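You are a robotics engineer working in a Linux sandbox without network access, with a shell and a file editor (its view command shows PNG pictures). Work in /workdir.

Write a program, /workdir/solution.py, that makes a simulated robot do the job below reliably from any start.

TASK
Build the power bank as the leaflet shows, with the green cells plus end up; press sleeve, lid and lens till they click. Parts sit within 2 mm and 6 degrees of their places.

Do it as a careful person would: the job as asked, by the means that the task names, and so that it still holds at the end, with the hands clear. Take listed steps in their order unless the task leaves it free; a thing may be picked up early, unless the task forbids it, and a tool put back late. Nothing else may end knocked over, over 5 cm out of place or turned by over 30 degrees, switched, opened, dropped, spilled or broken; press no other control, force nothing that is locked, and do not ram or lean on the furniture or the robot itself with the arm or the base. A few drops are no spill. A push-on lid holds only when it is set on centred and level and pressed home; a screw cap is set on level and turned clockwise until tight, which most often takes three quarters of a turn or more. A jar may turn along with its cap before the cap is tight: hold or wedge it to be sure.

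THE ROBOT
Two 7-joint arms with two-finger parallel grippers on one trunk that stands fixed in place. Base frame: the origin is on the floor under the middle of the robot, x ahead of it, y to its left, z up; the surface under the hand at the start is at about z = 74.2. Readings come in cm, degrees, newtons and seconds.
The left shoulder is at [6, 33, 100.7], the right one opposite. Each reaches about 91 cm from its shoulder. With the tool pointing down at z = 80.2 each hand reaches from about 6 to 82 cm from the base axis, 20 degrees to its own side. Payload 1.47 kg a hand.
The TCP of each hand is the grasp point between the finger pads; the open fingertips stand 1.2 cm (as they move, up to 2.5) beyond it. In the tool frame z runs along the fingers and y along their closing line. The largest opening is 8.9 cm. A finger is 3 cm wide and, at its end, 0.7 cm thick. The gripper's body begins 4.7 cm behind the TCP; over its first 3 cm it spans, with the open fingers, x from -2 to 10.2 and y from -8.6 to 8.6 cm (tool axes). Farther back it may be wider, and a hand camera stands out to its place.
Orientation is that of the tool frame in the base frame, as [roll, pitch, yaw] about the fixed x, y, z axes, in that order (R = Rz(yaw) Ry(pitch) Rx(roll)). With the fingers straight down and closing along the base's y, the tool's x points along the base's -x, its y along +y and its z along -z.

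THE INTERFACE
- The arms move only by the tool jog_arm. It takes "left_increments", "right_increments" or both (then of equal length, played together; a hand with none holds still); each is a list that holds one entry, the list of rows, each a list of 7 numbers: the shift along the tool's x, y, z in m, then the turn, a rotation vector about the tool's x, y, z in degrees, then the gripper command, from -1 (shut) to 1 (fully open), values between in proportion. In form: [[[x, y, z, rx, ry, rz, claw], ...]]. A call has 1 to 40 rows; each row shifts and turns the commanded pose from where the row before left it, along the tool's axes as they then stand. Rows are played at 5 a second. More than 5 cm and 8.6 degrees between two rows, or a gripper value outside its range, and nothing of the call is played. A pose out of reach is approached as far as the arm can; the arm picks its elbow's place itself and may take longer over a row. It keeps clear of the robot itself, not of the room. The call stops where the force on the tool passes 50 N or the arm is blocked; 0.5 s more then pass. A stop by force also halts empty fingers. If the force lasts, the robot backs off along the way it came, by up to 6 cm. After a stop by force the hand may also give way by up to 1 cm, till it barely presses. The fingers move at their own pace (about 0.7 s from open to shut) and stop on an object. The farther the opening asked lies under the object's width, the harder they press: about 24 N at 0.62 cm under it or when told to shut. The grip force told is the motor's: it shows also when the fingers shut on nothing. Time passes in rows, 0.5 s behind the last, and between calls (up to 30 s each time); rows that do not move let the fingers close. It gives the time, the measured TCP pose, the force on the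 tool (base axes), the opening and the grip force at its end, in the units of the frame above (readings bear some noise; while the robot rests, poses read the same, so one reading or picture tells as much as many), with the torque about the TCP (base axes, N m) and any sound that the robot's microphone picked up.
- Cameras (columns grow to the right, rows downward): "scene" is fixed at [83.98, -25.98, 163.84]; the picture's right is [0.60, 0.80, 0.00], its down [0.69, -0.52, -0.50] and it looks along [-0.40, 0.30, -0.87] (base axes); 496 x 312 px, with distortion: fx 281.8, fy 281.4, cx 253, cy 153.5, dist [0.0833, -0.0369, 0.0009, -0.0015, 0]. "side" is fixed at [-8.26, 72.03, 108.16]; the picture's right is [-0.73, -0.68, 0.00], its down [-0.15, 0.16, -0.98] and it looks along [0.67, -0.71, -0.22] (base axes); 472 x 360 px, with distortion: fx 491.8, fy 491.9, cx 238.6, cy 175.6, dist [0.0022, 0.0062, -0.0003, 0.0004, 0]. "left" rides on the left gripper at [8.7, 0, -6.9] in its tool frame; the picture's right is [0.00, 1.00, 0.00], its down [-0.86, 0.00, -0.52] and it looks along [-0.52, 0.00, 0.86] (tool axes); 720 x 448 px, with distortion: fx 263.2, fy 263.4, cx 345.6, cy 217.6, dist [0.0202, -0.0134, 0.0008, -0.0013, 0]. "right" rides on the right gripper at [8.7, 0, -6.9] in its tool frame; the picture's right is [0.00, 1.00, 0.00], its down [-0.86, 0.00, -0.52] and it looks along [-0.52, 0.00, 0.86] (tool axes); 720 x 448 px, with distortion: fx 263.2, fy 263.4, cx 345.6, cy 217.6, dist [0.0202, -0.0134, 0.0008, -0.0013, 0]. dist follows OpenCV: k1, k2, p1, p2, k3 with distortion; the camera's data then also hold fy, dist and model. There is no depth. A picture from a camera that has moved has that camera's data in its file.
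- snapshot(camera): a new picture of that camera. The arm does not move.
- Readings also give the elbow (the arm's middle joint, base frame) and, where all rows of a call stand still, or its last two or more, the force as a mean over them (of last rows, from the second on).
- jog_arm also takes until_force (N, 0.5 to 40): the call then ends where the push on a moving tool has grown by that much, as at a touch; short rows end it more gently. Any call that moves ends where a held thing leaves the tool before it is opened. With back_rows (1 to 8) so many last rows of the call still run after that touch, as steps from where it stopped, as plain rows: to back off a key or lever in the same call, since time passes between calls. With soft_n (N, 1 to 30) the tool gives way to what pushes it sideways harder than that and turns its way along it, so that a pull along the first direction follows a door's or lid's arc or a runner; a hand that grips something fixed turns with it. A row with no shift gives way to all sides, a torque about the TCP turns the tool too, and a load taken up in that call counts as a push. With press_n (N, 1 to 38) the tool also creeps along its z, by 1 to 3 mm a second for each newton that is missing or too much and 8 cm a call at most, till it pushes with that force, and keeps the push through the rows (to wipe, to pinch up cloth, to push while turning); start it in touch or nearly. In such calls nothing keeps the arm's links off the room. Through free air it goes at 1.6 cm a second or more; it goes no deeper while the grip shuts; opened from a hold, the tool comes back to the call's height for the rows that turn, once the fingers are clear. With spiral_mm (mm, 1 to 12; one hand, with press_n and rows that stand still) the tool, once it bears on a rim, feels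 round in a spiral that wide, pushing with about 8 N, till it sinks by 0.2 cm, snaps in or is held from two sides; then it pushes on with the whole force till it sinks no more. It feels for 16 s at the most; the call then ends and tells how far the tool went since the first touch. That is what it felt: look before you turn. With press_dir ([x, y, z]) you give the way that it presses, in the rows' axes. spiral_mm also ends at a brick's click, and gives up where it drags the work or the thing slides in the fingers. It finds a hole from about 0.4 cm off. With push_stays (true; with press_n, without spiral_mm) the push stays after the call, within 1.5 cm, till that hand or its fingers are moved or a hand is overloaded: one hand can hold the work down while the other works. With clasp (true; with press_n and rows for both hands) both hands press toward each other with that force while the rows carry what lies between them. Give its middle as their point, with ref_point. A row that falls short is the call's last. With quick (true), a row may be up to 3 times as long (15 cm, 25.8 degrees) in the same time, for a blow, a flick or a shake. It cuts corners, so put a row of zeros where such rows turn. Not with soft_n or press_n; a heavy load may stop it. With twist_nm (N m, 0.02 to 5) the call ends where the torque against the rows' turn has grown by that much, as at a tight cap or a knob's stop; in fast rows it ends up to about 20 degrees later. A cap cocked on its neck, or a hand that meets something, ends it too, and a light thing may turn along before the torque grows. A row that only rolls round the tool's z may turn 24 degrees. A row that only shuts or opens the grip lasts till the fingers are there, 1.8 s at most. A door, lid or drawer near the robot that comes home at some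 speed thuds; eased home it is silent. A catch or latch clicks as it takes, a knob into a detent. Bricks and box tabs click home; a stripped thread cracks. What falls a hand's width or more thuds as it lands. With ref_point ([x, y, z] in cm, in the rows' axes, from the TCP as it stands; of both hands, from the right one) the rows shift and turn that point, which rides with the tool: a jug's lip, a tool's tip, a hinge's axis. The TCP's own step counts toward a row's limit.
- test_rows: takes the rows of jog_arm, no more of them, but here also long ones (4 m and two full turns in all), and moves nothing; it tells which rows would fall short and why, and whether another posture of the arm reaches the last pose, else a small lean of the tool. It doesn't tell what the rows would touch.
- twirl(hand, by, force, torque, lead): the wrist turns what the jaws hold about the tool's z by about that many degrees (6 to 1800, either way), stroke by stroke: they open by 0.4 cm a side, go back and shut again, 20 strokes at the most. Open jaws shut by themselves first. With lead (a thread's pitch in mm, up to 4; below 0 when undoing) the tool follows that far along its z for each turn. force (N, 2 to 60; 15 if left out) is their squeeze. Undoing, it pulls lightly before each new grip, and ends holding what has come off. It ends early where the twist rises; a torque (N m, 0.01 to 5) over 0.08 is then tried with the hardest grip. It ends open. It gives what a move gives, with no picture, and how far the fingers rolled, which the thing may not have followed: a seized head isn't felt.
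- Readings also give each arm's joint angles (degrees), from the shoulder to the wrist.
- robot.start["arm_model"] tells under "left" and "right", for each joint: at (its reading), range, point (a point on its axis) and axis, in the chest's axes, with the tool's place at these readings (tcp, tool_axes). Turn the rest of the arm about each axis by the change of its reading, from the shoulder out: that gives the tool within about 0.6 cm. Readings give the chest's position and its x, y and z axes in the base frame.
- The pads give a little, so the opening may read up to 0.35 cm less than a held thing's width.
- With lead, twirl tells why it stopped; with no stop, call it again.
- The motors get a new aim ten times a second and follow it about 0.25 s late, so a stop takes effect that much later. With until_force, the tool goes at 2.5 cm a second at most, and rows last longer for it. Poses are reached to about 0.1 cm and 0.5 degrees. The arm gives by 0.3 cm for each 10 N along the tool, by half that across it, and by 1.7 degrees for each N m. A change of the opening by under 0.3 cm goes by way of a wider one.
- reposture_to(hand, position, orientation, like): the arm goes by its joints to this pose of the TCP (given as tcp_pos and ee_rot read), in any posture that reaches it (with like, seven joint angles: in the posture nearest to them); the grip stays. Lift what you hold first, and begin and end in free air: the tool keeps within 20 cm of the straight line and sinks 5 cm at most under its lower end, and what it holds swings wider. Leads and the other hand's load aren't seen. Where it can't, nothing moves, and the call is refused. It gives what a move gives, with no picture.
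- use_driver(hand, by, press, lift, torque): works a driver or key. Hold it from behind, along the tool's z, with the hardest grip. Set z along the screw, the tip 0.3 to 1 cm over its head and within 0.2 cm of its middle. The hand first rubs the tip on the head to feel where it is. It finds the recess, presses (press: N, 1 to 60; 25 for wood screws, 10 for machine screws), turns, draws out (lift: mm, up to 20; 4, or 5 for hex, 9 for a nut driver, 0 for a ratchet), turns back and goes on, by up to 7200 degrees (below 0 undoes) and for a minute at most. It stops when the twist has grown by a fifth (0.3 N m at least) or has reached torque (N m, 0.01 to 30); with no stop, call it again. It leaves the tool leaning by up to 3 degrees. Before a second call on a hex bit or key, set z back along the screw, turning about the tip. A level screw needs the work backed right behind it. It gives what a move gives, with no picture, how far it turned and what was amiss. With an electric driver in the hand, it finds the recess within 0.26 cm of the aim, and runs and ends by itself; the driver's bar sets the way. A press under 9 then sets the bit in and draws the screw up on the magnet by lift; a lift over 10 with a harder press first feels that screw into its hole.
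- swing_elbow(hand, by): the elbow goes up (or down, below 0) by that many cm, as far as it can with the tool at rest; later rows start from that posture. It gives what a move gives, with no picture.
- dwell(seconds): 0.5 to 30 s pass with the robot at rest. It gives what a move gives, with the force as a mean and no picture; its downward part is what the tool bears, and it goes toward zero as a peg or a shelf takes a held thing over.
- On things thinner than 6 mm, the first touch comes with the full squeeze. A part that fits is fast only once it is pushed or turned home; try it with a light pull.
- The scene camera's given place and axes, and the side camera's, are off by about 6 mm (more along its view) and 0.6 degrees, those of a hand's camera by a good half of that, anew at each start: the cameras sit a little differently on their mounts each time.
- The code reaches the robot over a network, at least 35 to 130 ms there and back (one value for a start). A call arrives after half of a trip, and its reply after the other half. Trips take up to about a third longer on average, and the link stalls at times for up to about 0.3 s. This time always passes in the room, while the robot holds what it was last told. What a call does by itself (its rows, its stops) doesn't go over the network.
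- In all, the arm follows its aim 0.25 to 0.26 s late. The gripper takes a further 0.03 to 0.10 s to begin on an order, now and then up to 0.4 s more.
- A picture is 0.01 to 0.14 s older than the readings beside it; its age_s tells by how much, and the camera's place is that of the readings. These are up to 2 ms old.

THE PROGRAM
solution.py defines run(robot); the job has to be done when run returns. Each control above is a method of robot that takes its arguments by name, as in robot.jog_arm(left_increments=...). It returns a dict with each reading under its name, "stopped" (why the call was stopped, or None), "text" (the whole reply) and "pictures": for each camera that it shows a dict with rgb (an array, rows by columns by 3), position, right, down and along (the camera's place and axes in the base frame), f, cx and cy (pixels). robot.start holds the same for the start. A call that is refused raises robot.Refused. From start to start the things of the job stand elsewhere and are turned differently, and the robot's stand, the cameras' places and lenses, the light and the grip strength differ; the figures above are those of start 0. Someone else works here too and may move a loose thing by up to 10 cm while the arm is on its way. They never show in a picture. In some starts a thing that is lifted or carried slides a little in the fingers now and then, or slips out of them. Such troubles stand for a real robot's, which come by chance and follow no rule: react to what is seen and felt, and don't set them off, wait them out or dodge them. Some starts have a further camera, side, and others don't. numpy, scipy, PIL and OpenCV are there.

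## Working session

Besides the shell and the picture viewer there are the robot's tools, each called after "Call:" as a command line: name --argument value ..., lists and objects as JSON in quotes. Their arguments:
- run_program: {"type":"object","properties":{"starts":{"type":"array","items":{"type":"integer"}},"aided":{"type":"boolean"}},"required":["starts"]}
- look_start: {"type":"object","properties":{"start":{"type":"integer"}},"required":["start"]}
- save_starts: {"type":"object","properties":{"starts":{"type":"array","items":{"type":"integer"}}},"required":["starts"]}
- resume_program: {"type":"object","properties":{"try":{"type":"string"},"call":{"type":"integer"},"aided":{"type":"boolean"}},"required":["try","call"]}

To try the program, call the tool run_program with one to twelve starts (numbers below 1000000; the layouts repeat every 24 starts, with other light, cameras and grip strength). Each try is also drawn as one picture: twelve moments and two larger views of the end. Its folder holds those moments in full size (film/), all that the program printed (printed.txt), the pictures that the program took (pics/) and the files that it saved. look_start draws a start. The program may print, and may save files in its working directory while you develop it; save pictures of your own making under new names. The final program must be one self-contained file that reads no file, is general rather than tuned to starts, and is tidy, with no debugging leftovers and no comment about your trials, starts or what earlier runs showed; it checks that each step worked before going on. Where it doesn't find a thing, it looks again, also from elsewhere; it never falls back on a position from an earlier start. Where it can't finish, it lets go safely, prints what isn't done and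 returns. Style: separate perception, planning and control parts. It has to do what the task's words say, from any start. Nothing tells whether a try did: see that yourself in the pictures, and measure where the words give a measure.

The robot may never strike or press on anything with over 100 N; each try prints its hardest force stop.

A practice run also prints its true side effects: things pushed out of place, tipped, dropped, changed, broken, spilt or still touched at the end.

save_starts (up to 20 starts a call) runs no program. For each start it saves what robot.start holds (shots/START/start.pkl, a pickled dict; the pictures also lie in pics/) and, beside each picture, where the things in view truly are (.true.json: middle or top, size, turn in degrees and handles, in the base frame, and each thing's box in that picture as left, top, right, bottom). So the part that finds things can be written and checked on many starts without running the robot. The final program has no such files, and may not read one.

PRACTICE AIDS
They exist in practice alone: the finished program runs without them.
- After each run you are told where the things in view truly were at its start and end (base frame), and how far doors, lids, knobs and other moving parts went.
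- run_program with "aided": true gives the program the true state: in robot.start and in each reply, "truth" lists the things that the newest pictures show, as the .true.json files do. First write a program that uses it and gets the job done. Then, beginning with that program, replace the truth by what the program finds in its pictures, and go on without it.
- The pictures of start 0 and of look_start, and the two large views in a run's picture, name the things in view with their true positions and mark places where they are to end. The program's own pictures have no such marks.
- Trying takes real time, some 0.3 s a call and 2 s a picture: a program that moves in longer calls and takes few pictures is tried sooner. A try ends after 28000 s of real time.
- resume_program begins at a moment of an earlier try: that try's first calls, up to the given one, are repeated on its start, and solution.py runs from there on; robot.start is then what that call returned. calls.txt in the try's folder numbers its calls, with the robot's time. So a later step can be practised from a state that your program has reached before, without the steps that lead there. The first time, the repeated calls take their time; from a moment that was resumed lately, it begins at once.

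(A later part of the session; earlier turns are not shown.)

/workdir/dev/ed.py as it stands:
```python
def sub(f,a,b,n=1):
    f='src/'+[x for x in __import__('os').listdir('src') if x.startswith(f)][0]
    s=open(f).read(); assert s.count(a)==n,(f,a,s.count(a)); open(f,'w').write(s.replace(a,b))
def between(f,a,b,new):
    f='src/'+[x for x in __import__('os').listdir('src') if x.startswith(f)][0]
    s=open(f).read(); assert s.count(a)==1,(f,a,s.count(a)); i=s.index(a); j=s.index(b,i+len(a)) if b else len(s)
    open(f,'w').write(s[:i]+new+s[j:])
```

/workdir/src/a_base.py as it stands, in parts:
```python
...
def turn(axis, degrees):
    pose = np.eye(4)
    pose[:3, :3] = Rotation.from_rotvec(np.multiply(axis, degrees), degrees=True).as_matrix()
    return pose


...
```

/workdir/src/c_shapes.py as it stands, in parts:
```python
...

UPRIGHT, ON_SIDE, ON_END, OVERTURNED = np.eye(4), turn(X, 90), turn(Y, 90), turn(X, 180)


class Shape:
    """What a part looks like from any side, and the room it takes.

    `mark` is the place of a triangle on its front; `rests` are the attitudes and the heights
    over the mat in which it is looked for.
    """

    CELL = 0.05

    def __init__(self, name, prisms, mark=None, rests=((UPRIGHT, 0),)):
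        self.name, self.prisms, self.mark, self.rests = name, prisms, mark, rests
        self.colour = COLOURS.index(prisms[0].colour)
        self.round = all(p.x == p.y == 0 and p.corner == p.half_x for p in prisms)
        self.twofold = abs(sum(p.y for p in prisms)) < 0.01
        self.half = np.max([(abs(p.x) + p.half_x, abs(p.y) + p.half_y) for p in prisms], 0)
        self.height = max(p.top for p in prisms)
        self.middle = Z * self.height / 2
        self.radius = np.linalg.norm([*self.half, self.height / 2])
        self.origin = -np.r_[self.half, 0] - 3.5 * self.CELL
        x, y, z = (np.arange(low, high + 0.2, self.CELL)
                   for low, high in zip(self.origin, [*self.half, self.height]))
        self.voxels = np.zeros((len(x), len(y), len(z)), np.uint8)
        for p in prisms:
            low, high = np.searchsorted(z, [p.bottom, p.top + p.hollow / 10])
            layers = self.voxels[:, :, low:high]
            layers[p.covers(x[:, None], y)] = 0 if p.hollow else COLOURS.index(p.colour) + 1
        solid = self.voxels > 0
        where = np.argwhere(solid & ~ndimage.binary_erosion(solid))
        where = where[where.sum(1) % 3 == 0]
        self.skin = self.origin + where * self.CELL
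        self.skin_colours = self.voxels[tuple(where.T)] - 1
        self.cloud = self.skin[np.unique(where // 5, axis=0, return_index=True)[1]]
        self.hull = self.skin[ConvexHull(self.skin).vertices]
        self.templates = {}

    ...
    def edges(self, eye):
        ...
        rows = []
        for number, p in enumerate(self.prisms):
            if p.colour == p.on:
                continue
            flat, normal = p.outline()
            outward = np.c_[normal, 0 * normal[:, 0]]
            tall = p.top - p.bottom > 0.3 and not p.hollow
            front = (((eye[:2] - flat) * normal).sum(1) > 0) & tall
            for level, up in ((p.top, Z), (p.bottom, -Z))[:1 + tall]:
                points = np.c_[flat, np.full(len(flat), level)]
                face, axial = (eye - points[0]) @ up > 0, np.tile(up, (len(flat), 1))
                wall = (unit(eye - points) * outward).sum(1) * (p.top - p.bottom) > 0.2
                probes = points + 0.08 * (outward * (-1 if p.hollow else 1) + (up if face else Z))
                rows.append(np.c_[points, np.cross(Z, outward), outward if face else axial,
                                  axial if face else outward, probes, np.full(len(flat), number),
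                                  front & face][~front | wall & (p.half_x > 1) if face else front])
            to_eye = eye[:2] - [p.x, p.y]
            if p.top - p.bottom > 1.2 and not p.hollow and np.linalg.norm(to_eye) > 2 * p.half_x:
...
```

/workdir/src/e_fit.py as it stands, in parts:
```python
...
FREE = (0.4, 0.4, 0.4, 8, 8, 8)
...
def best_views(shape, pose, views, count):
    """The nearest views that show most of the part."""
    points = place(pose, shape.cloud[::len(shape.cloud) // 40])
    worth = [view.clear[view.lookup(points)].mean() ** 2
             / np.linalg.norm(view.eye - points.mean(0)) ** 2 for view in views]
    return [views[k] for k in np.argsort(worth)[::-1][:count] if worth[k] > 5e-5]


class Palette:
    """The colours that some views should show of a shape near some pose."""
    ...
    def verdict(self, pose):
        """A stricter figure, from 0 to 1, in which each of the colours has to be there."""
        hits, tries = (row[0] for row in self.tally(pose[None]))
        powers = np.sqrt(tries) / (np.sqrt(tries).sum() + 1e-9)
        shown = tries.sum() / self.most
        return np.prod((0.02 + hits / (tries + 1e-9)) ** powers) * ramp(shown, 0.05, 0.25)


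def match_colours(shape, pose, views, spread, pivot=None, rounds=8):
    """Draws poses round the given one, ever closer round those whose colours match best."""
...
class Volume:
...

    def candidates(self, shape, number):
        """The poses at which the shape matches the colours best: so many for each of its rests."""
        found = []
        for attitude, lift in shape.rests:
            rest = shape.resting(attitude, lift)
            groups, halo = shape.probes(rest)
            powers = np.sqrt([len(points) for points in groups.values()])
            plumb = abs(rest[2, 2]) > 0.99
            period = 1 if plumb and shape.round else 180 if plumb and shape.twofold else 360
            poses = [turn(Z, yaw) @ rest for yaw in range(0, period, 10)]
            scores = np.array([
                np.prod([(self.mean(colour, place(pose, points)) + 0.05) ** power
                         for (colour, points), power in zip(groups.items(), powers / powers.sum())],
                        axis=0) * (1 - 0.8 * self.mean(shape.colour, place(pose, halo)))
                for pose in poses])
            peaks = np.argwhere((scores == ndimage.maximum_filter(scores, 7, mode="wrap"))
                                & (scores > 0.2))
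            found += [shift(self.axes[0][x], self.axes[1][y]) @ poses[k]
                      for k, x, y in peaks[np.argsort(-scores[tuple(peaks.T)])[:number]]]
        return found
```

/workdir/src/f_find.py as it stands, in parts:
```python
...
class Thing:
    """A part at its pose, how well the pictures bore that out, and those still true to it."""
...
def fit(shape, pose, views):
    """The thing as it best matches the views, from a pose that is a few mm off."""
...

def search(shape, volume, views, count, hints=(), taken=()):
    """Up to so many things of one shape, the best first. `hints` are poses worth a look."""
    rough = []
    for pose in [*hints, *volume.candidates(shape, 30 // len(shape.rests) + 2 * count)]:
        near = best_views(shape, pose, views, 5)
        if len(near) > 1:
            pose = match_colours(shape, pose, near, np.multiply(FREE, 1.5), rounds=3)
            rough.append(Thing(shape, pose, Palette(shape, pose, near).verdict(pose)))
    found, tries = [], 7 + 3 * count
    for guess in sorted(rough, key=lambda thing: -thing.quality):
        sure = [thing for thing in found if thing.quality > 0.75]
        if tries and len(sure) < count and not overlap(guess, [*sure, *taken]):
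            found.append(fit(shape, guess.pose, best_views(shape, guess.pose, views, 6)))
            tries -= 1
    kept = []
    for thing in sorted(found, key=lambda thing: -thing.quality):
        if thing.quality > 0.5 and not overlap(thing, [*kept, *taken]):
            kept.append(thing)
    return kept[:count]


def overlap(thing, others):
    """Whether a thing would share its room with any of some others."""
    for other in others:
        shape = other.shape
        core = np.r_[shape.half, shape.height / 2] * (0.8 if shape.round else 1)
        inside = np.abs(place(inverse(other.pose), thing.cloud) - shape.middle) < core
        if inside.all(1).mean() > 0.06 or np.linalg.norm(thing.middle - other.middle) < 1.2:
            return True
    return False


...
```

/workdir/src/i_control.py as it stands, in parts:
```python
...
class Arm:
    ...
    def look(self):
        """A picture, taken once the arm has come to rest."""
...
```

```bash
cd /workdir && cat dev/env.py dev/x_drop.py dev/x_press.py dev/x_flip.py dev/trace.py dev/rec.py dev/sum.sh dev/ed.py dev/t_plan.py; ls dev runs; df -h . | tail -1
```

```text
import sys,time,pickle,glob; sys.path.insert(0,'dev')
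from logs import *
exec(''.join(open(f).read() for f in sorted(glob.glob("src/[a-z]_*.py"))))
np.set_printoptions(precision=2,suppress=True,linewidth=170)
SH={'cell rack':RACK,'board':BOARD,'foot':FOOT,'sleeve':SLEEVE,'cap':CAP,'lid':LID,'lens':LENS,'green cell':CELL}
def tool_of(r,c):
    T=shift(*r[c+'_tcp_pos']); T[:3,:3]=Rotation.from_euler('xyz',r[c+'_ee_rot'],degrees=True).as_matrix(); return T
def views(s):
    CAL=pickle.load(open('dev/cal.pkl','rb'))
    sh=shots(rundir(s)); V=[View(c,p,tool_of(r,c),r[c+'_gripper_width'],m) for (c,p,r,t),m in zip(sh,CAL[s])]
    g=balance(V[:20])
    for v in V[20:]: v.develop(g[v.side])
    return V,truth(sh)
def crop(v,P,half,n=200):
    d=unit(P-v.eye); a=unit(np.cross(d,Z+1e-3*X)); b=np.cross(d,a); st=np.linspace(-half,half,n); g=grid(st,st)
    return sample(v.rgb,v.project(P+g[...,1:]*a+g[...,:1]*b),cv2.INTER_CUBIC)
def overlay(v,shape,pose,n=360,half=None):
    c=v.project(place(pose,shape.middle)); r=(half or shape.radius*1.15)*v.focal[0]/max(((place(pose,shape.middle)-v.eye)@v.pose[:3,2]),1)*1.1
    k=n/(2*r); st=(np.arange(n)-n/2)/k; g=grid(st,st)[...,::-1]+c
    im=np.clip(sample(np.float32(v.rgb),g,cv2.INTER_CUBIC)*v.gain*1.15,0,255); im[~v.sees(g)]*=[1,.6,.6]; im=np.ascontiguousarray(np.uint8(im))
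    O=Outline(shape,pose,v); pts=O.points; nr,off,w,cl=O.measure(pose,2); px=v.project(place(pose,pts))
    for p,a,o,ww in zip(px,nr,off,w):
        q=(p-c)*k+n/2; cv2.circle(im,(int(round(q[0])),int(round(q[1]))),1,(255,0,255) if ww>0.2 else (0,0,255),-1)
    return np.ascontiguousarray(im[::-1,::-1])
def err(shape,pose,T):
    c=place(pose,shape.middle); key=[k for k in SH if SH[k] is shape][0]
    C=[t for t in T if key in t['name']]
    if not C: return None
    t=min(C,key=lambda t:np.linalg.norm(c-t['centre']))
    return t,c-t['centre'],0 if shape.round else wrap(yaw_of(pose)-t['yaw']),tilt_of(pose)-t['tilt']
def runviews(run,want=None):
    """views by call number, with truth"""
    L=load(run,False); last=L[0][2]; raw={}
    for i,(n,k,r) in enumerate(L):
        if not isinstance(r,dict): continue
        if n=='snapshot': raw[i]=(k['camera'],r['pictures'][k['camera']],last,r.get('truth'))
        elif 'left_tcp_pos' in r: last=r
    def mk(i,m=(0,)*6):
        c,p,r,t=raw[i]; p=dict(p); p['rgb']=cv2.imdecode(p['rgb'],1); v=View(c,p,tool_of(r,c),r[c+'_gripper_width'],m); v.truth=t; return v
    import os
    if not os.path.exists(run+'/cal.pkl'):
        V=[mk(i) for i in list(raw)[:20]]; pickle.dump((balance(V),calibrate(V)),open(run+'/cal.pkl','wb'))
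    g,m=pickle.load(open(run+'/cal.pkl','rb')); out={}
    for i in want or raw:
        out[i]=mk(i,m[raw[i][0]]); out[i].develop(g[raw[i][0]])
    return out

_rng = np.random.default_rng()
_todo = {CAP: .8, BOARD: .8, SLEEVE: .8, LID: .8, LENS: .8}
def _maybe_drop(b, arm, goal):
    shape = arm.load.thing.shape
    if _rng.random() < _todo.pop(shape, 0):
        f = _rng.uniform(0.1, 1.15)
        here = arm.pose; mid = goal.copy(); mid[:3, 3] = here[:3, 3] + f * (goal[:3, 3] - here[:3, 3]); mid[2, 3] = goal[2, 3]
        if b.planner.arms[arm.side].solve(mid) is None: mid = goal
        b.travel(arm, mid)
        T('DROP', shape.name, arm.held[:3, 3], 'f%.2f' % f)
        arm.load = None; arm.claw = float(2 * min(arm.opening + 0.7, WIDE) / WIDE - 1)
        d = arm.pose[:3, :3].T @ unit((goal[:3, 3] - here[:3, 3]) * [1, 1, 0])
        arm.jog([np.r_[d * 2, 0, 0, 0]] * 3)
        arm.shut()
        raise Trouble('forced drop')
_aim = Builder.aim
def _aim2(b, arm, step, tool):
    _maybe_drop(b, arm, b.planner.overlook(arm.side, b.room(arm), tool, arm.load.points))
    return _aim(b, arm, step, tool)
Builder.aim = _aim2
_read = Scene.read
def _read2(s, v):
    _read(s, v)
    for t in s.loose:
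        if t.shape is not CELL and (tilt_of(t.pose) > 3 or t.pose[2, 3] > GROUND + .3): T('  ODD', t.shape.name, t.pose[:3, 3], _terr(t.shape, t.pose))
Scene.read = _read2

def from_truth(robot, upto):
    b = Builder(robot)
    V = b.tour(SURVEY[1:4] + SURVEY[11:14])
    g = balance(V)
    for s in g: b.arms[s].gain = g[s]
    return b
def setup(robot, upto, cal):
    b = Builder(robot)
    g, m = _pk.load(open(cal, 'rb'))
    for s in g: b.arms[s].gain, b.arms[s].mount = g[s], m[s]
    tr = robot.truth
    foot = [t for t in tr if 'foot' in t['name']][0]
    P = standing(*foot['centre'][:2], GROUND, foot['yaw'])
    sc = b.scene
    sc.mat = np.array([[35., -33], [75, 35]]); sc.leaflet = standing(85, 0, BARE_TABLE, 0)
    for st in STEPS[:upto]:
        sc.add(st, Thing(st.shape, P @ shift(*st.seat)))
    return b, P
def run(robot):
    _R[0] = robot = Recorder(robot)
    tr = robot.truth
    lens = [t for t in tr if 'lens' in t['name']]
    n = 11 if lens and lens[0]['centre'][2] > 83 else 10
    b, P = setup(robot, n, '/workdir/runs/022_start19/cal.pkl'); b.ear.catches = 2
    for k in range(2):
        try:
            b.press_home(STEPS[n])
        except Trouble as e: print(e)
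        print([(t['name'], t['centre'], t['tilt']) for t in robot.truth if 'lens' in t['name'] or 'lid' in t['name'] or 'board' in t['name']])

def run(robot):
    _R[0] = robot = Recorder(robot)
    b = Builder(robot)
    b.survey()
    b.place_foot()
    cells = [t for t in b.scene.loose if t.shape is CELL]
    cell = min(cells, key=lambda t: apart(t.pose, shift(55, 10)))
    flip = lambda: setattr(cell, 'pose', cell.pose @ shift(z=CELL.height) @ turn(X, 180))
    others = [t for t in cells if t is not cell]
    def looks():
        for yaw in (30, 120, -60):
            for side, tool in itertools.islice(b.planner.viewpoints(cell.middle, [yaw]), 1):
                arm = b.arms[side]; arm.open(3.1)
                tool = pointing_down(*cell.middle[:2], GROUND + 6.44 + 3.3, yaw)
                b.travel(arm, shift(z=3) @ tool); arm.look(); arm.go(tool); arm.look(); T('LOOKED'); b.rise(arm)
    try:
        for k in range(2):
            flip(); T('FLIP', cell.pose[2, 2])
            for _ in range(4):
                if cell.pose[2, 2] > 0.9: break
                move = b.planner.towards(cell, STEPS[1], 1) or b.planner.towards(cell, STEPS[1], 2)
                if not move: T('NO MOVE'); return
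                b.carry_out(move)
            looks()
            if k == 0:
                V = b.tour(SURVEY[:3] + SURVEY[10:17]); T('LEAD', print_lead(cell.pose, V))
    except Trouble as e: print(e)
    b.withdraw()


# ---- dev trace ----
import time as _t, traceback as _tb
np.set_printoptions(precision=2, suppress=True, linewidth=200)
_log=[None]; _R=[None]; _t0=_t.time()
def T(*a):
    if _log[0] is None: _log[0]=open('trace.txt','w')
    print('#%d'%(_R[0].n if _R[0] else 0),*a,file=_log[0],flush=True)
_KEY={'foot':'foot','green cell':'green cell','cap':'cap','board':'board','sleeve':'sleeve','lid':'lid','lens':'lens','cells':'green cell'}
def _terr(shape,pose):
    tr=_R[0].truth
    if not tr or shape.name not in _KEY or shape is CELL_PACK: return ''
    c=place(pose,shape.middle); C=[t for t in tr if _KEY[shape.name] in t['name']]
    if not C: return 'notruth'
    t=min(C,key=lambda t:np.linalg.norm(c-t['centre'])); ey=wrap(yaw_of(pose)-t['yaw'])
    if shape is CAP: ey=wrap(2*ey)/2
    return 'err%s y%.1f t%.1f/%d'%(c-t['centre'],0 if shape.round else ey,tilt_of(pose),t['tilt'])
def _desc(P): return '(%.1f,%.1f,%.1f y%.0f t%.0f)'%(P[0,3],P[1,3],P[2,3],wrap(yaw_of(P)+180),180-tilt_of(P))
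def _wrap(owner,name,after=None,before=None):
    f=getattr(owner,name) if owner else globals()[name]
    def g(*a,**k):
        if before: before(*a,**k)
        r=f(*a,**k)
        if after: after(r,*a,**k)
        return r
    setattr(owner,name,g) if owner else globals().__setitem__(name,g)
_wrap(Builder,'carry_out',before=lambda s,m:T('MOVE',m.thing.shape.name,m.side,_desc(m.thing.pose@m.grasp.tool),'>' if m.step else '~',_desc(m.goal@m.grasp.tool),'c%.1f o%.1f cpu%.0f wall%.0f'%(m.cost,m.grasp.opening,_t.process_time(),_t.time()-_t0)))
_wrap(Scene,'read',after=lambda r,s,v:T('READ',len(v),'missing',[m.name for m in s.missing()],'built',len(s.built),'doubt',[m.shape.name for m in s.doubtful],' '.join('%s%.2f'%(t.shape.name[-4:],t.quality) for t in s.loose)))
_wrap(None,'remeasure',after=lambda r,t,v:T('  remeasure q%.2f'%r.quality,'d',r.middle-t.middle,_terr(t.shape,r.pose)))
_wrap(None,'seen_in_hand',after=lambda r,s,e,v,c:T('  inhand%s q%.2f'%('' if c else '0',r[1]),'d',r[0][:3,3]-e[:3,3],step_of(r[0]@inverse(e))[3:],_terr(s,v.tool@r[0])))
_inrem=[0]
_wrap(None,'follow',after=lambda r,t,v,*a:T('  follow',t.shape.name,'q%.2f'%r.quality,'d',r.middle-t.middle,'%.1f'%wrap(yaw_of(r.pose)-yaw_of(t.pose)),_terr(t.shape,r.pose)) if not any(f.name in('remeasure','read','find_again') for f in _tb.extract_stack()) else None)
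_wrap(Arm,'shut',after=lambda r,s:T('  shut',s.opening))
_wrap(Arm,'align',after=lambda r,s,g,p,t:T('  align miss',(place(g,p)-place(s.pose,p))[:2],'ang %.2f'%angle_between(g,s.pose)) if t<0.1 else None)
_wrap(Arm,'sink',before=lambda s,*a:setattr(s,'_z',s.pose.copy()),after=lambda r,s,d,st,t:T('  sink %.2f went %.2f'%(d,s._z[2,3]-s.pose[2,3]),'lat',(s.pose@(s.load.pose if s.load else np.eye(4))-s._z@(s.load.pose if s.load else np.eye(4)))[:2,3],'F',s.force,'STOP' if r else '','n%d'%s.ear.catches if s.ear.catches else ''))
_wrap(Arm,'feel',before=lambda s,*a:setattr(s,'_z',s.pose.copy()),after=lambda r,s,f:T('  FEEL went',(s.pose-s._z)[:3,3],'F',s.force,'n%d'%s.ear.catches if s.ear.catches else '',[l[:110] for l in _R[0].last['text'].split('\n') if l.startswith('stopped')]))
_wrap(Planner,'pressing',after=lambda r,s,st,o,*a:None if a else T('PRESS',st.shape.name))
_wrap(Scene,'sits',after=lambda r,s,st,t,*a:None if a else T('  SITS' if r else '  NOTSITS',st.shape.name,'q%.2f'%t.quality,place(inverse(s.seat(st)),t.middle)-st.shape.middle,_terr(t.shape,t.pose)))
_wrap(Builder,'enter',after=lambda r,s,a,st:T('  ENTER',r,'h %.2f'%s.height(a,st)))
_wrap(Trouble,'__init__',before=lambda s,*a:T('TROUBLE',*a))
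_wrap(Ear,'listen',after=lambda r,s,rep:rep.get('heard') and T('  HEARD',rep['heard']))
_wrap(Arm,'press',after=lambda r,s,f:T('  pressed',s.force,s.pose[:3,3]))
_run=run
def run(robot):
    _R[0]=robot=Recorder(robot)
    try: _run(robot)
    finally: T('END cpu%.0f wall%.0f mem%d'%(_t.process_time(),_t.time()-_t0,__import__('resource').getrusage(0).ru_maxrss//1024))

import pickle as _pk
class Recorder:
    def __init__(s, robot):
        s._r=robot; s.Refused=robot.Refused; s.start=robot.start; s._f=open('log.pkl','wb'); s.n=0; s.truth=robot.start.get('truth'); s._put('start',{},robot.start)
    def _put(s,name,k,r):
        if isinstance(r,dict):
            r=dict(r); r['pictures']={c:{**p,'rgb':cv2.imencode('.png',p['rgb'],[cv2.IMWRITE_PNG_COMPRESSION,1])[1]} for c,p in r.get('pictures',{}).items()}
        _pk.dump((name,k,r),s._f); s._f.flush()
    def __getattr__(s,name):
        def call(**k):
            s.n+=1
            try: r=getattr(s._r,name)(**k)
            except s.Refused as e:
                s._put(name,k,str(e)); raise
            if r.get('truth'): s.truth=r['truth']
            s._put(name,k,r); s.last=r; return r
        return call
#!/bin/bash
# short account of runs
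for r in "$@"; do echo "== $r"; grep -E "TROUBLE|HEARD.*pop|NOTSITS|READ|DROP|ODD|FEEL|PRESS|ENTER False|END| ~ " $r/trace.txt | cut -c1-170; done
def sub(f,a,b,n=1):
    f='src/'+[x for x in __import__('os').listdir('src') if x.startswith(f)][0]
    s=open(f).read(); assert s.count(a)==n,(f,a,s.count(a)); open(f,'w').write(s.replace(a,b))
def between(f,a,b,new):
    f='src/'+[x for x in __import__('os').listdir('src') if x.startswith(f)][0]
    s=open(f).read(); assert s.count(a)==1,(f,a,s.count(a)); i=s.index(a); j=s.index(b,i+len(a)) if b else len(s)
    open(f,'w').write(s[:i]+new+s[j:])
exec(open('dev/env.py').read())
R={**pickle.load(open('dev/scenea.pkl','rb')),**pickle.load(open('dev/sceneb.pkl','rb'))}
BY={s.name:s for s in SH.values()}
def desc(T): return '(%.0f,%.0f y%.0f t%.0f)'%(T[0,3],T[1,3],wrap(yaw_of(T)+180),180-tilt_of(T))
for s in map(int,sys.argv[2:]):
    with open(rundir(s)+'/log.pkl','rb') as f: st=pickle.load(f)[2]
    chest=shift(*st['chest position']); chest[:3,:3]=np.transpose(st['chest axes'])
    S=Scene(); S.mat,S.clutter,th,S.leaflet=R[s]; th=[Thing(BY[n],p,q) for n,p,q in th]; S.racks,S.loose=th[:1],th[1:]
    P=Planner(S,{h:Kinematics(st['arm_model'][h],chest) for h in SIDES}); t0=time.time(); o=[]; worst=0; vias=0
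    J={h:P.arms[h].solve(PARKS[h]) for h in SIDES}
    for step in STEPS:
        for n in range(6):
            t1=time.time()
            m=P.to_site([t for t in S.loose if t.shape is FOOT][0]) if step.shape is FOOT else P.advance(step)
            worst=max(worst,time.time()-t1)
            if m is None: o.append('NONE '+step.shape.name); break
            a,b=m.thing.pose@m.grasp.tool,m.goal@m.grasp.tool
            if m.step is None or m.cost>2.5: o.append('%s %s%s%s%s c%.1f o%.1f'%(m.thing.shape.name[-5:],m.side[0],desc(a),'>' if m.step else '~',desc(b) if not m.step else '',m.cost,m.grasp.opening))
            room=P.room(m.thing)
            for T,pts in ((a,m.grasp.fingers),(b,m.grasp.load(m.thing.shape))):
                w=P.route(m.side,J[m.side],room.raised(T,pts),room,pts); vias+=len(w)>1; J[m.side]=w[-1]
            m.thing.pose=m.goal@shift(z=-m.step.drop if m.step else 0)
            if m.step or step.shape is FOOT: S.add(step,m.thing); break
        if m is None: break
    print(s,'%.0fs/%.0f v%d'%(time.time()-t0,worst,vias),'; '.join(o),flush=True)
dev:
ba.py
ba2.py
c.py
cal.pkl
collect.py
cols.pkl
drops.py
ed.py
env.py
final.py
geo.py
gmeas.py
heard.py
kin0.py
kin1.py
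laya.png
layb.png
lib0.py
lib1.py
logs.py
m.png
m2.png
m3.png
mkcal.py
mont.py
near.py
orth.py
par.sh
q.py
rec.py
rep.py
scenea.pkl
sceneb.pkl
show.py
slips.py
sum.sh
summ.py
summ.txt
t.sh
t1.py
t_avg.py
t_btn.py
t_cal.py
t_clut.py
t_col.py
t_crop.py
t_crop2.py
t_dim.py
t_dim2.py
t_find.py
t_flip.py
t_hand.py
t_hand2.py
t_hole.py
t_lay.py
t_leaf.py
t_leaf2.py
t_m.py
t_mem.py
t_odd.py
t_plan.py
t_pol.py
t_scene.py
t_seed.py
t_slide.py
t_vol.py
t_x.py
trace.py
truth.pkl
txt.py
v.py
x.png
x_drop.py
x_flip.py
x_press.py
x_press2.py

runs:
003_start0
004_start0
005_start0
006_start0
007_start0
008_start0
009_start0
010_start0
011_start0
012_start0
013_start0
013_start1
013_start10
013_start11
013_start2
013_start3
013_start4
013_start5
013_start6
013_start7
013_start8
013_start9
014_start12
014_start13
014_start14
014_start15
014_start16
014_start17
014_start18
014_start19
014_start20
014_start21
014_start22
014_start23
015_start0
016_start0
017_start0
018_start1
018_start2
018_start3
018_start4
019_start2
020_start10
020_start11
020_start12
020_start13
020_start14
020_start15
020_start16
020_start5
020_start6
020_start7
020_start8
020_start9
021_start13
021_start14
021_start15
021_start17
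021_start18
021_start2
021_start7
021_start8
022_start14
022_start17
022_start19
022_start20
022_start21
022_start22
022_start23
022_start5
023_start19
024_start19
025_start13
025_start17
025_start21
025_start7
026_start13
026_start17
026_start21
026_start7
027_start19
028_start24
028_start25
028_start26
028_start27
028_start28
028_start29
028_start30
028_start31
029_start0
029_start1
029_start11
029_start13
029_start19
029_start7
/dev/vda        252G  9.6G   72G  12% /
```

```bash
cd /workdir && cp -r src /tmp/src_before_falls && python - <<'EOF'
import sys; sys.path.insert(0,'dev')
from ed import *
sub('c','''UPRIGHT, ON_SIDE, ON_END, OVERTURNED = np.eye(4), turn(X, 90), turn(Y, 90), turn(X, 180)
''','''UPRIGHT, ON_SIDE, ON_END = np.eye(4), turn(X, 90), turn(Y, 90)
FALLS = [(lean, 0) for lean in (25, 65, 90, 115, 155, 180)] + \\
    [(lean, lift) for lean in (0, 90, 180) for lift in (1.2, 2.3)]
''')
sub('c','''    `mark` is the place of a triangle on its front; `rests` are the attitudes and the heights
    over the mat in which it is looked for.
''','''    `mark` is the place of a triangle on its front; `rests` are the attitudes and the heights
    over the mat in which it is looked for, and `falls` those that a fall may leave it in.
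''')
sub('c','''        self.half = np.max([(abs(p.x)''','''        spins = range(0, 90 if self.round else 180 if self.twofold else 360, 90)
        self.falls = [(turn(X, lean) @ turn(Z, spin), lift) for lean, lift in FALLS
                      for spin in spins if lean % 180 or not spin]
        self.half = np.max([(abs(p.x)''')
sub('c','''            for level, up in ((p.top, Z), (p.bottom, -Z))[:1 + tall]:
''','''            ends = [(p.top, Z), (p.bottom, -Z)]
            for level, up in ends if tall else [ends[int(eye[2] < p.bottom)]]:
''')
sub('e','''    def candidates(self, shape, number):
        """The poses at which the shape matches the colours best: so many for each of its rests."""
        found = []
        for attitude, lift in shape.rests:
''','''    def candidates(self, shape, rests, number):
        """The poses at which the shape matches the colours best: so many for each of some rests."""
        found = []
        for attitude, lift in rests:
''')
between('f','def search(shape','def overlap','''def search(shape, volume, views, count, hints=(), taken=(), fallen=False):
    """Up to so many things of one shape, the best first. `hints` are poses worth a look."""
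    rough, rests = [], shape.falls if fallen else shape.rests
    for pose in [*hints, *volume.candidates(shape, rests, 30 // len(rests) + 2 * count)]:
        near = best_views(shape, pose, views, 5)
        if len(near) > 1:
            pose = match_colours(shape, pose, near, np.multiply(FREE, 1.5), rounds=3)
            rough.append(Thing(shape, pose, Palette(shape, pose, near).verdict(pose)))
    found, tries = [], 7 + 3 * count
    for guess in sorted(rough, key=lambda thing: -thing.quality):
        sure = [thing for thing in found if thing.quality > 0.75 and not fallen]
        if tries and len(sure) < count and not overlap(guess, [*sure, *taken]):
            found.append(fit(shape, guess.pose, best_views(shape, guess.pose, views, 6)))
            tries -= 1
    return distinct(found, taken)[:count]


def distinct(things, taken=()):
    """Of rival findings for the same places, the best ones; the very best comes first."""
    kept = []
    for thing in sorted(things, key=lambda thing: -thing.quality):
        if thing.quality > 0.5 and not overlap(thing, [*kept, *taken]):
            kept.append(thing)
    return kept


''')
EOF
cat dev/drops.py dev/near.py dev/c.py dev/logs.py; python dev/drops.py 'runs/029*'; dev/sum.sh runs/029_start1 runs/029_start0 | cut -c1-140 | head -50
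```

```text
from env import *
import re
for run in sorted(sum((glob.glob(a) for a in sys.argv[1:]),[])):
    tr=open(run+'/trace.txt').read().split('\n'); L=load(run,False)
    for l in tr:
        m=re.match(r'#(\d+) (?:DROP (\w+) (.*)|TROUBLE the (.*) has left)',l)
        if m:
            i=int(m[1]); name=m[2] or m[4]; seen=[]
            for j in range(i+3,min(i+80,len(L))):
                r=L[j][2]
                if isinstance(r,dict) and L[j][0]=='snapshot': seen+=[t for t in r.get('truth') or [] if name in t['name']]
            print(run[5:],i,name,m[3] or 'REAL','->',[(t['centre'],t['tilt'],t['yaw']) for t in seen[-1:]],[L[j][2].get('heard') for j in range(i,i+5) if isinstance(L[j][2],dict) and L[j][2].get('heard')])
"""python dev/near.py run:from:to:x,y,z,half:n ...  the n nearest clear views of a point"""
from env import *
rows=[]
for a in sys.argv[1:]:
    p=a.split(':'); L=load('runs/'+p[0],False); ks=[i for i,(n,k,r) in enumerate(L) if n=='snapshot' and int(p[1])<=i<=int(p[2])]; del L
    V=runviews('runs/'+p[0],ks); *P,h=map(float,p[3].split(',')); P=np.array(P)
    ok=[k for k in V if V[k].sees(V[k].project(P+h*.6*np.array([X,Y,-X,-Y]))).all()]
    ok=sorted(ok,key=lambda k:np.linalg.norm(V[k].eye-P))[:5]; ims=[]
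    for k in ok:
        v=V[k]; im=np.ascontiguousarray(np.uint8(np.clip(crop(v,P,h,280)*v.gain*1.15,0,255))); cv2.putText(im,'%s #%d'%(p[0][4:],k),(3,15),0,.5,(255,0,255),1); ims.append(im)
    rows.append(np.hstack(ims+[0*ims[0]]*(5-len(ims))))
cv2.imwrite('dev/m.png',np.vstack(rows)[...,::-1])
"""python dev/c.py out run:call[:x,y,z,half] ...  crops round the TCP or a point"""
from env import *
ims=[]
for a in sys.argv[1:]:
    p=a.split(':'); V=runviews('runs/'+p[0]); ks=sorted(V)
    for n in p[1].split(','):
        k=min(ks,key=lambda k:abs(k-int(n))); v=V[k]
        if len(p)>2: *P,h=map(float,p[2].split(',')); P=np.array(P)
        else: P,h=place(v.tool,3*Z),7
        im=np.ascontiguousarray(np.uint8(np.clip(crop(v,P,h,320)*v.gain*1.15,0,255))); cv2.putText(im,'%s #%d'%(p[0][4:],k),(3,15),0,.5,(255,0,255),1); ims.append(im)
n=min(4,len(ims)); ims+= [0*ims[0]]*(-len(ims)%n)
cv2.imwrite('dev/m.png',np.vstack([np.hstack(ims[i:i+n]) for i in range(0,len(ims),n)])[...,::-1])
import pickle,cv2,numpy as np
def load(run,decode=True):
    out=[]
    with open(run+'/log.pkl','rb') as f:
        while True:
            try: n,k,r=pickle.load(f)
            except EOFError: break
            if decode and isinstance(r,dict):
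                for p in r.get('pictures',{}).values(): p['rgb']=cv2.imdecode(p['rgb'],1)
            out.append((n,k,r))
    return out
import glob
def rundir(s): return ('runs/013_start%d' if s<12 else 'runs/014_start%d')%s
def shots(run):
    """list of (cam,picture,readings,truth)"""
    L=load(run); out=[]; last=L[0][2]
    for n,k,r in L[1:]:
        if not isinstance(r,dict): continue
        if n=='snapshot':
            c=k['camera']; out.append((c,r['pictures'][c],r if c+'_tcp_pos' in r else last,r.get('truth')))
        else: last=r
    return out
def truth(sh):
    T={}
    for s in sh:
        for t in s[3] or []: T[(t['name'],round(t['centre'][0]*2),round(t['centre'][1]*2))]=t
    return list(T.values())
def montage(ims,path,n,size=None):
    if size: ims=[cv2.resize(i,size,interpolation=cv2.INTER_AREA if size[0]<ims[0].shape[1] else cv2.INTER_CUBIC) for i in ims]
    ims=list(ims)+[ims[0]*0]*(-len(ims)%n)
    cv2.imwrite(path,np.vstack([np.hstack(ims[i:i+n]) for i in range(0,len(ims),n)])[:,:,::-1])
029_start0 299 cap [51.75  5.28 85.01] f0.42 -> [([51.0, 5.0, 74.9], 0, -79.0)] ['thud']
029_start0 409 board [ 50.64 -17.29  85.1 ] f0.18 -> [([50.0, -17.4, 74.7], 168, -14.0)] ['thud']
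029_start1 315 cap [ 56.01 -13.04  84.97] f0.71 -> [([59.9, -11.5, 74.9], 180, -94.0)] []
029_start11 349 board [ 58.49 -22.76  84.96] f0.71 -> [([49.1, -24.5, 74.8], 0, -64.0)] ['thud']
029_start11 563 sleeve [54.62 -5.18 86.03] f0.71 -> [([51.5, -5.5, 76.9], 90, -117.0)] []
029_start11 1192 lid [ 66.42 -15.61  86.09] f0.47 -> [([66.7, -15.7, 74.7], 0, -84.0)] []
029_start11 1363 lens [62.55 -8.67 86.4 ] f1.03 -> [([76.8, -8.9, 75.3], 112, -71.0)] []
029_start13 364 cap [ 40.44 -23.92  84.99] f0.16 -> [([41.1, -23.1, 74.9], 0, -100.0)] ['thud']
029_start13 478 board [55.12 -1.4  85.04] f0.62 -> [([53.5, -2.6, 75.5], 21, -141.0)] []
029_start13 630 sleeve [42.75 -4.1  86.1 ] f0.35 -> [([42.8, -4.1, 78.0], 0, -99.0)] ['thud']
029_start19 148 foot REAL -> [([55.0, -0.1, 86.8], 0, -90.0)] []
029_start19 446 cap [ 58.12 -18.55  84.96] f0.18 -> [([54.0, -27.2, 74.9], 180, 99.0)] []
029_start7 344 board [43.97 -5.31 84.95] f0.60 -> [([-0.7, 46.1, 0.5], 168, -12.0)] ['thud, thud']
== runs/029_start1
#62 READ 20 missing [] built 0 doubt [] oard0.81 foot0.92 eeve0.90 cap0.88 lid0.91 lens0.89 cell0.97 cell0.91 cell0.88 cell0.87 cell0.87 cel
#62 MOVE foot right (57.7,-8.1,78.4 y-61 t0) ~ (53.0,-10.0,78.4 y-90 t0) c0.0 o6.1 cpu31 wall133
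#150   FEEL went [-0.13 -0.3  -1.62] F [0.3 0.7 0.7]  []
#315 DROP cap [ 56.01 -13.04  84.97] f0.71
#317 TROUBLE forced drop
#380 READ 20 missing ['cap'] built 7 doubt [] oard0.81 eeve0.89 lid0.90 lens0.89
#471 READ 49 missing ['cap'] built 7 doubt [] oard0.75 eeve0.93 lid0.92 lens0.90
#471 TROUBLE the cap is not to be found
#533 READ 20 missing ['cap'] built 7 doubt [] oard0.81 eeve0.89 lid0.91 lens0.91
#624 READ 49 missing ['cap'] built 7 doubt [] oard0.75 eeve0.93 lid0.93 lens0.92
#624 TROUBLE the cap is not to be found
#686 READ 20 missing ['cap'] built 7 doubt [] oard0.82 eeve0.89 lid0.91 lens0.88
#777 READ 49 missing ['cap'] built 7 doubt [] oard0.74 eeve0.93 lid0.93 lens0.88
#777 TROUBLE the cap is not to be found
#839 READ 20 missing ['cap'] built 7 doubt [] oard0.82 eeve0.89 lid0.91 lens0.88
#930 READ 49 missing ['cap'] built 7 doubt [] oard0.76 eeve0.93 lid0.93 lens0.90
#930 TROUBLE the cap is not to be found
#992 READ 20 missing ['cap'] built 7 doubt [] oard0.81 eeve0.89 lid0.91 lens0.88
#1083 READ 49 missing ['cap'] built 7 doubt [] oard0.76 eeve0.94 lid0.92 lens0.90
#1083 TROUBLE the cap is not to be found
#1145 READ 20 missing ['cap'] built 7 doubt [] oard0.82 eeve0.89 lid0.90 lens0.88
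#1236 READ 49 missing ['cap'] built 7 doubt [] oard0.75 eeve0.93 lid0.93 lens0.91
#1236 TROUBLE the cap is not to be found
#1238 END cpu334 wall1636 mem564
== runs/029_start0
#62 READ 20 missing [] built 0 doubt [] oard0.84 foot0.89 eeve0.93 cap0.93 lid0.95 lens0.90 cell0.90 cell0.88 cell0.86 cell0.83 cell0.82 cel
#62 MOVE foot left (38.9,12.3,78.4 y82 t0) ~ (38.7,5.7,78.4 y-90 t0) c0.0 o6.1 cpu29 wall122
#242   FEEL went [-0.25 -0.19 -1.25] F [-0.7  1.   3.9]  []
#299 DROP cap [51.75  5.28 85.01] f0.42
#301 TROUBLE forced drop
#365 READ 20 missing [] built 7 doubt [] oard0.84 eeve0.94 cap0.93 lid0.96 lens0.88
#409 DROP board [ 50.64 -17.29  85.1 ] f0.18
#411 TROUBLE forced drop
#474 READ 20 missing ['board'] built 8 doubt ['lens'] eeve0.94 lid0.96 lens0.88
#474   ODD lens [51.17 -4.27 74.32] err[-0.07 -0.    0.14] y0.0 t7.3/0
#582 READ 54 missing ['board'] built 8 doubt [] eeve0.96 lid0.94 lens0.94
#582 TROUBLE the board is not to be found
#644 READ 20 missing ['board'] built 8 doubt [] eeve0.94 lid0.96 lens0.89
#740 READ 50 missing ['board'] built 8 doubt [] eeve0.95 lid0.93 lens0.90
#740 TROUBLE the board is not to be found
#802 READ 20 missing ['board'] built 8 doubt [] eeve0.94 lid0.97 lens0.89
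#898 READ 50 missing ['board'] built 8 doubt [] eeve0.95 lid0.93 lens0.90
#898 TROUBLE the board is not to be found
#960 READ 20 missing ['board'] built 8 doubt [] eeve0.94 lid0.96 lens0.89
#1056 READ 50 missing ['board'] built 8 doubt [] eeve0.95 lid0.92 lens0.90
#1056 TROUBLE the board is not to be found
#1118 READ 20 missing ['board'] built 8 doubt [] eeve0.94 lid0.96 lens0.89
#1214 READ 50 missing ['board'] built 8 doubt [] eeve0.95 lid0.92 lens0.88
#1214 TROUBLE the board is not to be found
```

```bash
cd /workdir && python dev/near.py 029_start1:318:480:59.9,-11.5,74.9,5.5 029_start0:412:590:50,-17.4,74.7,5 029_start11:1366:1560:76.8,-8.9,75.3,3
```

```text
(no output)
```

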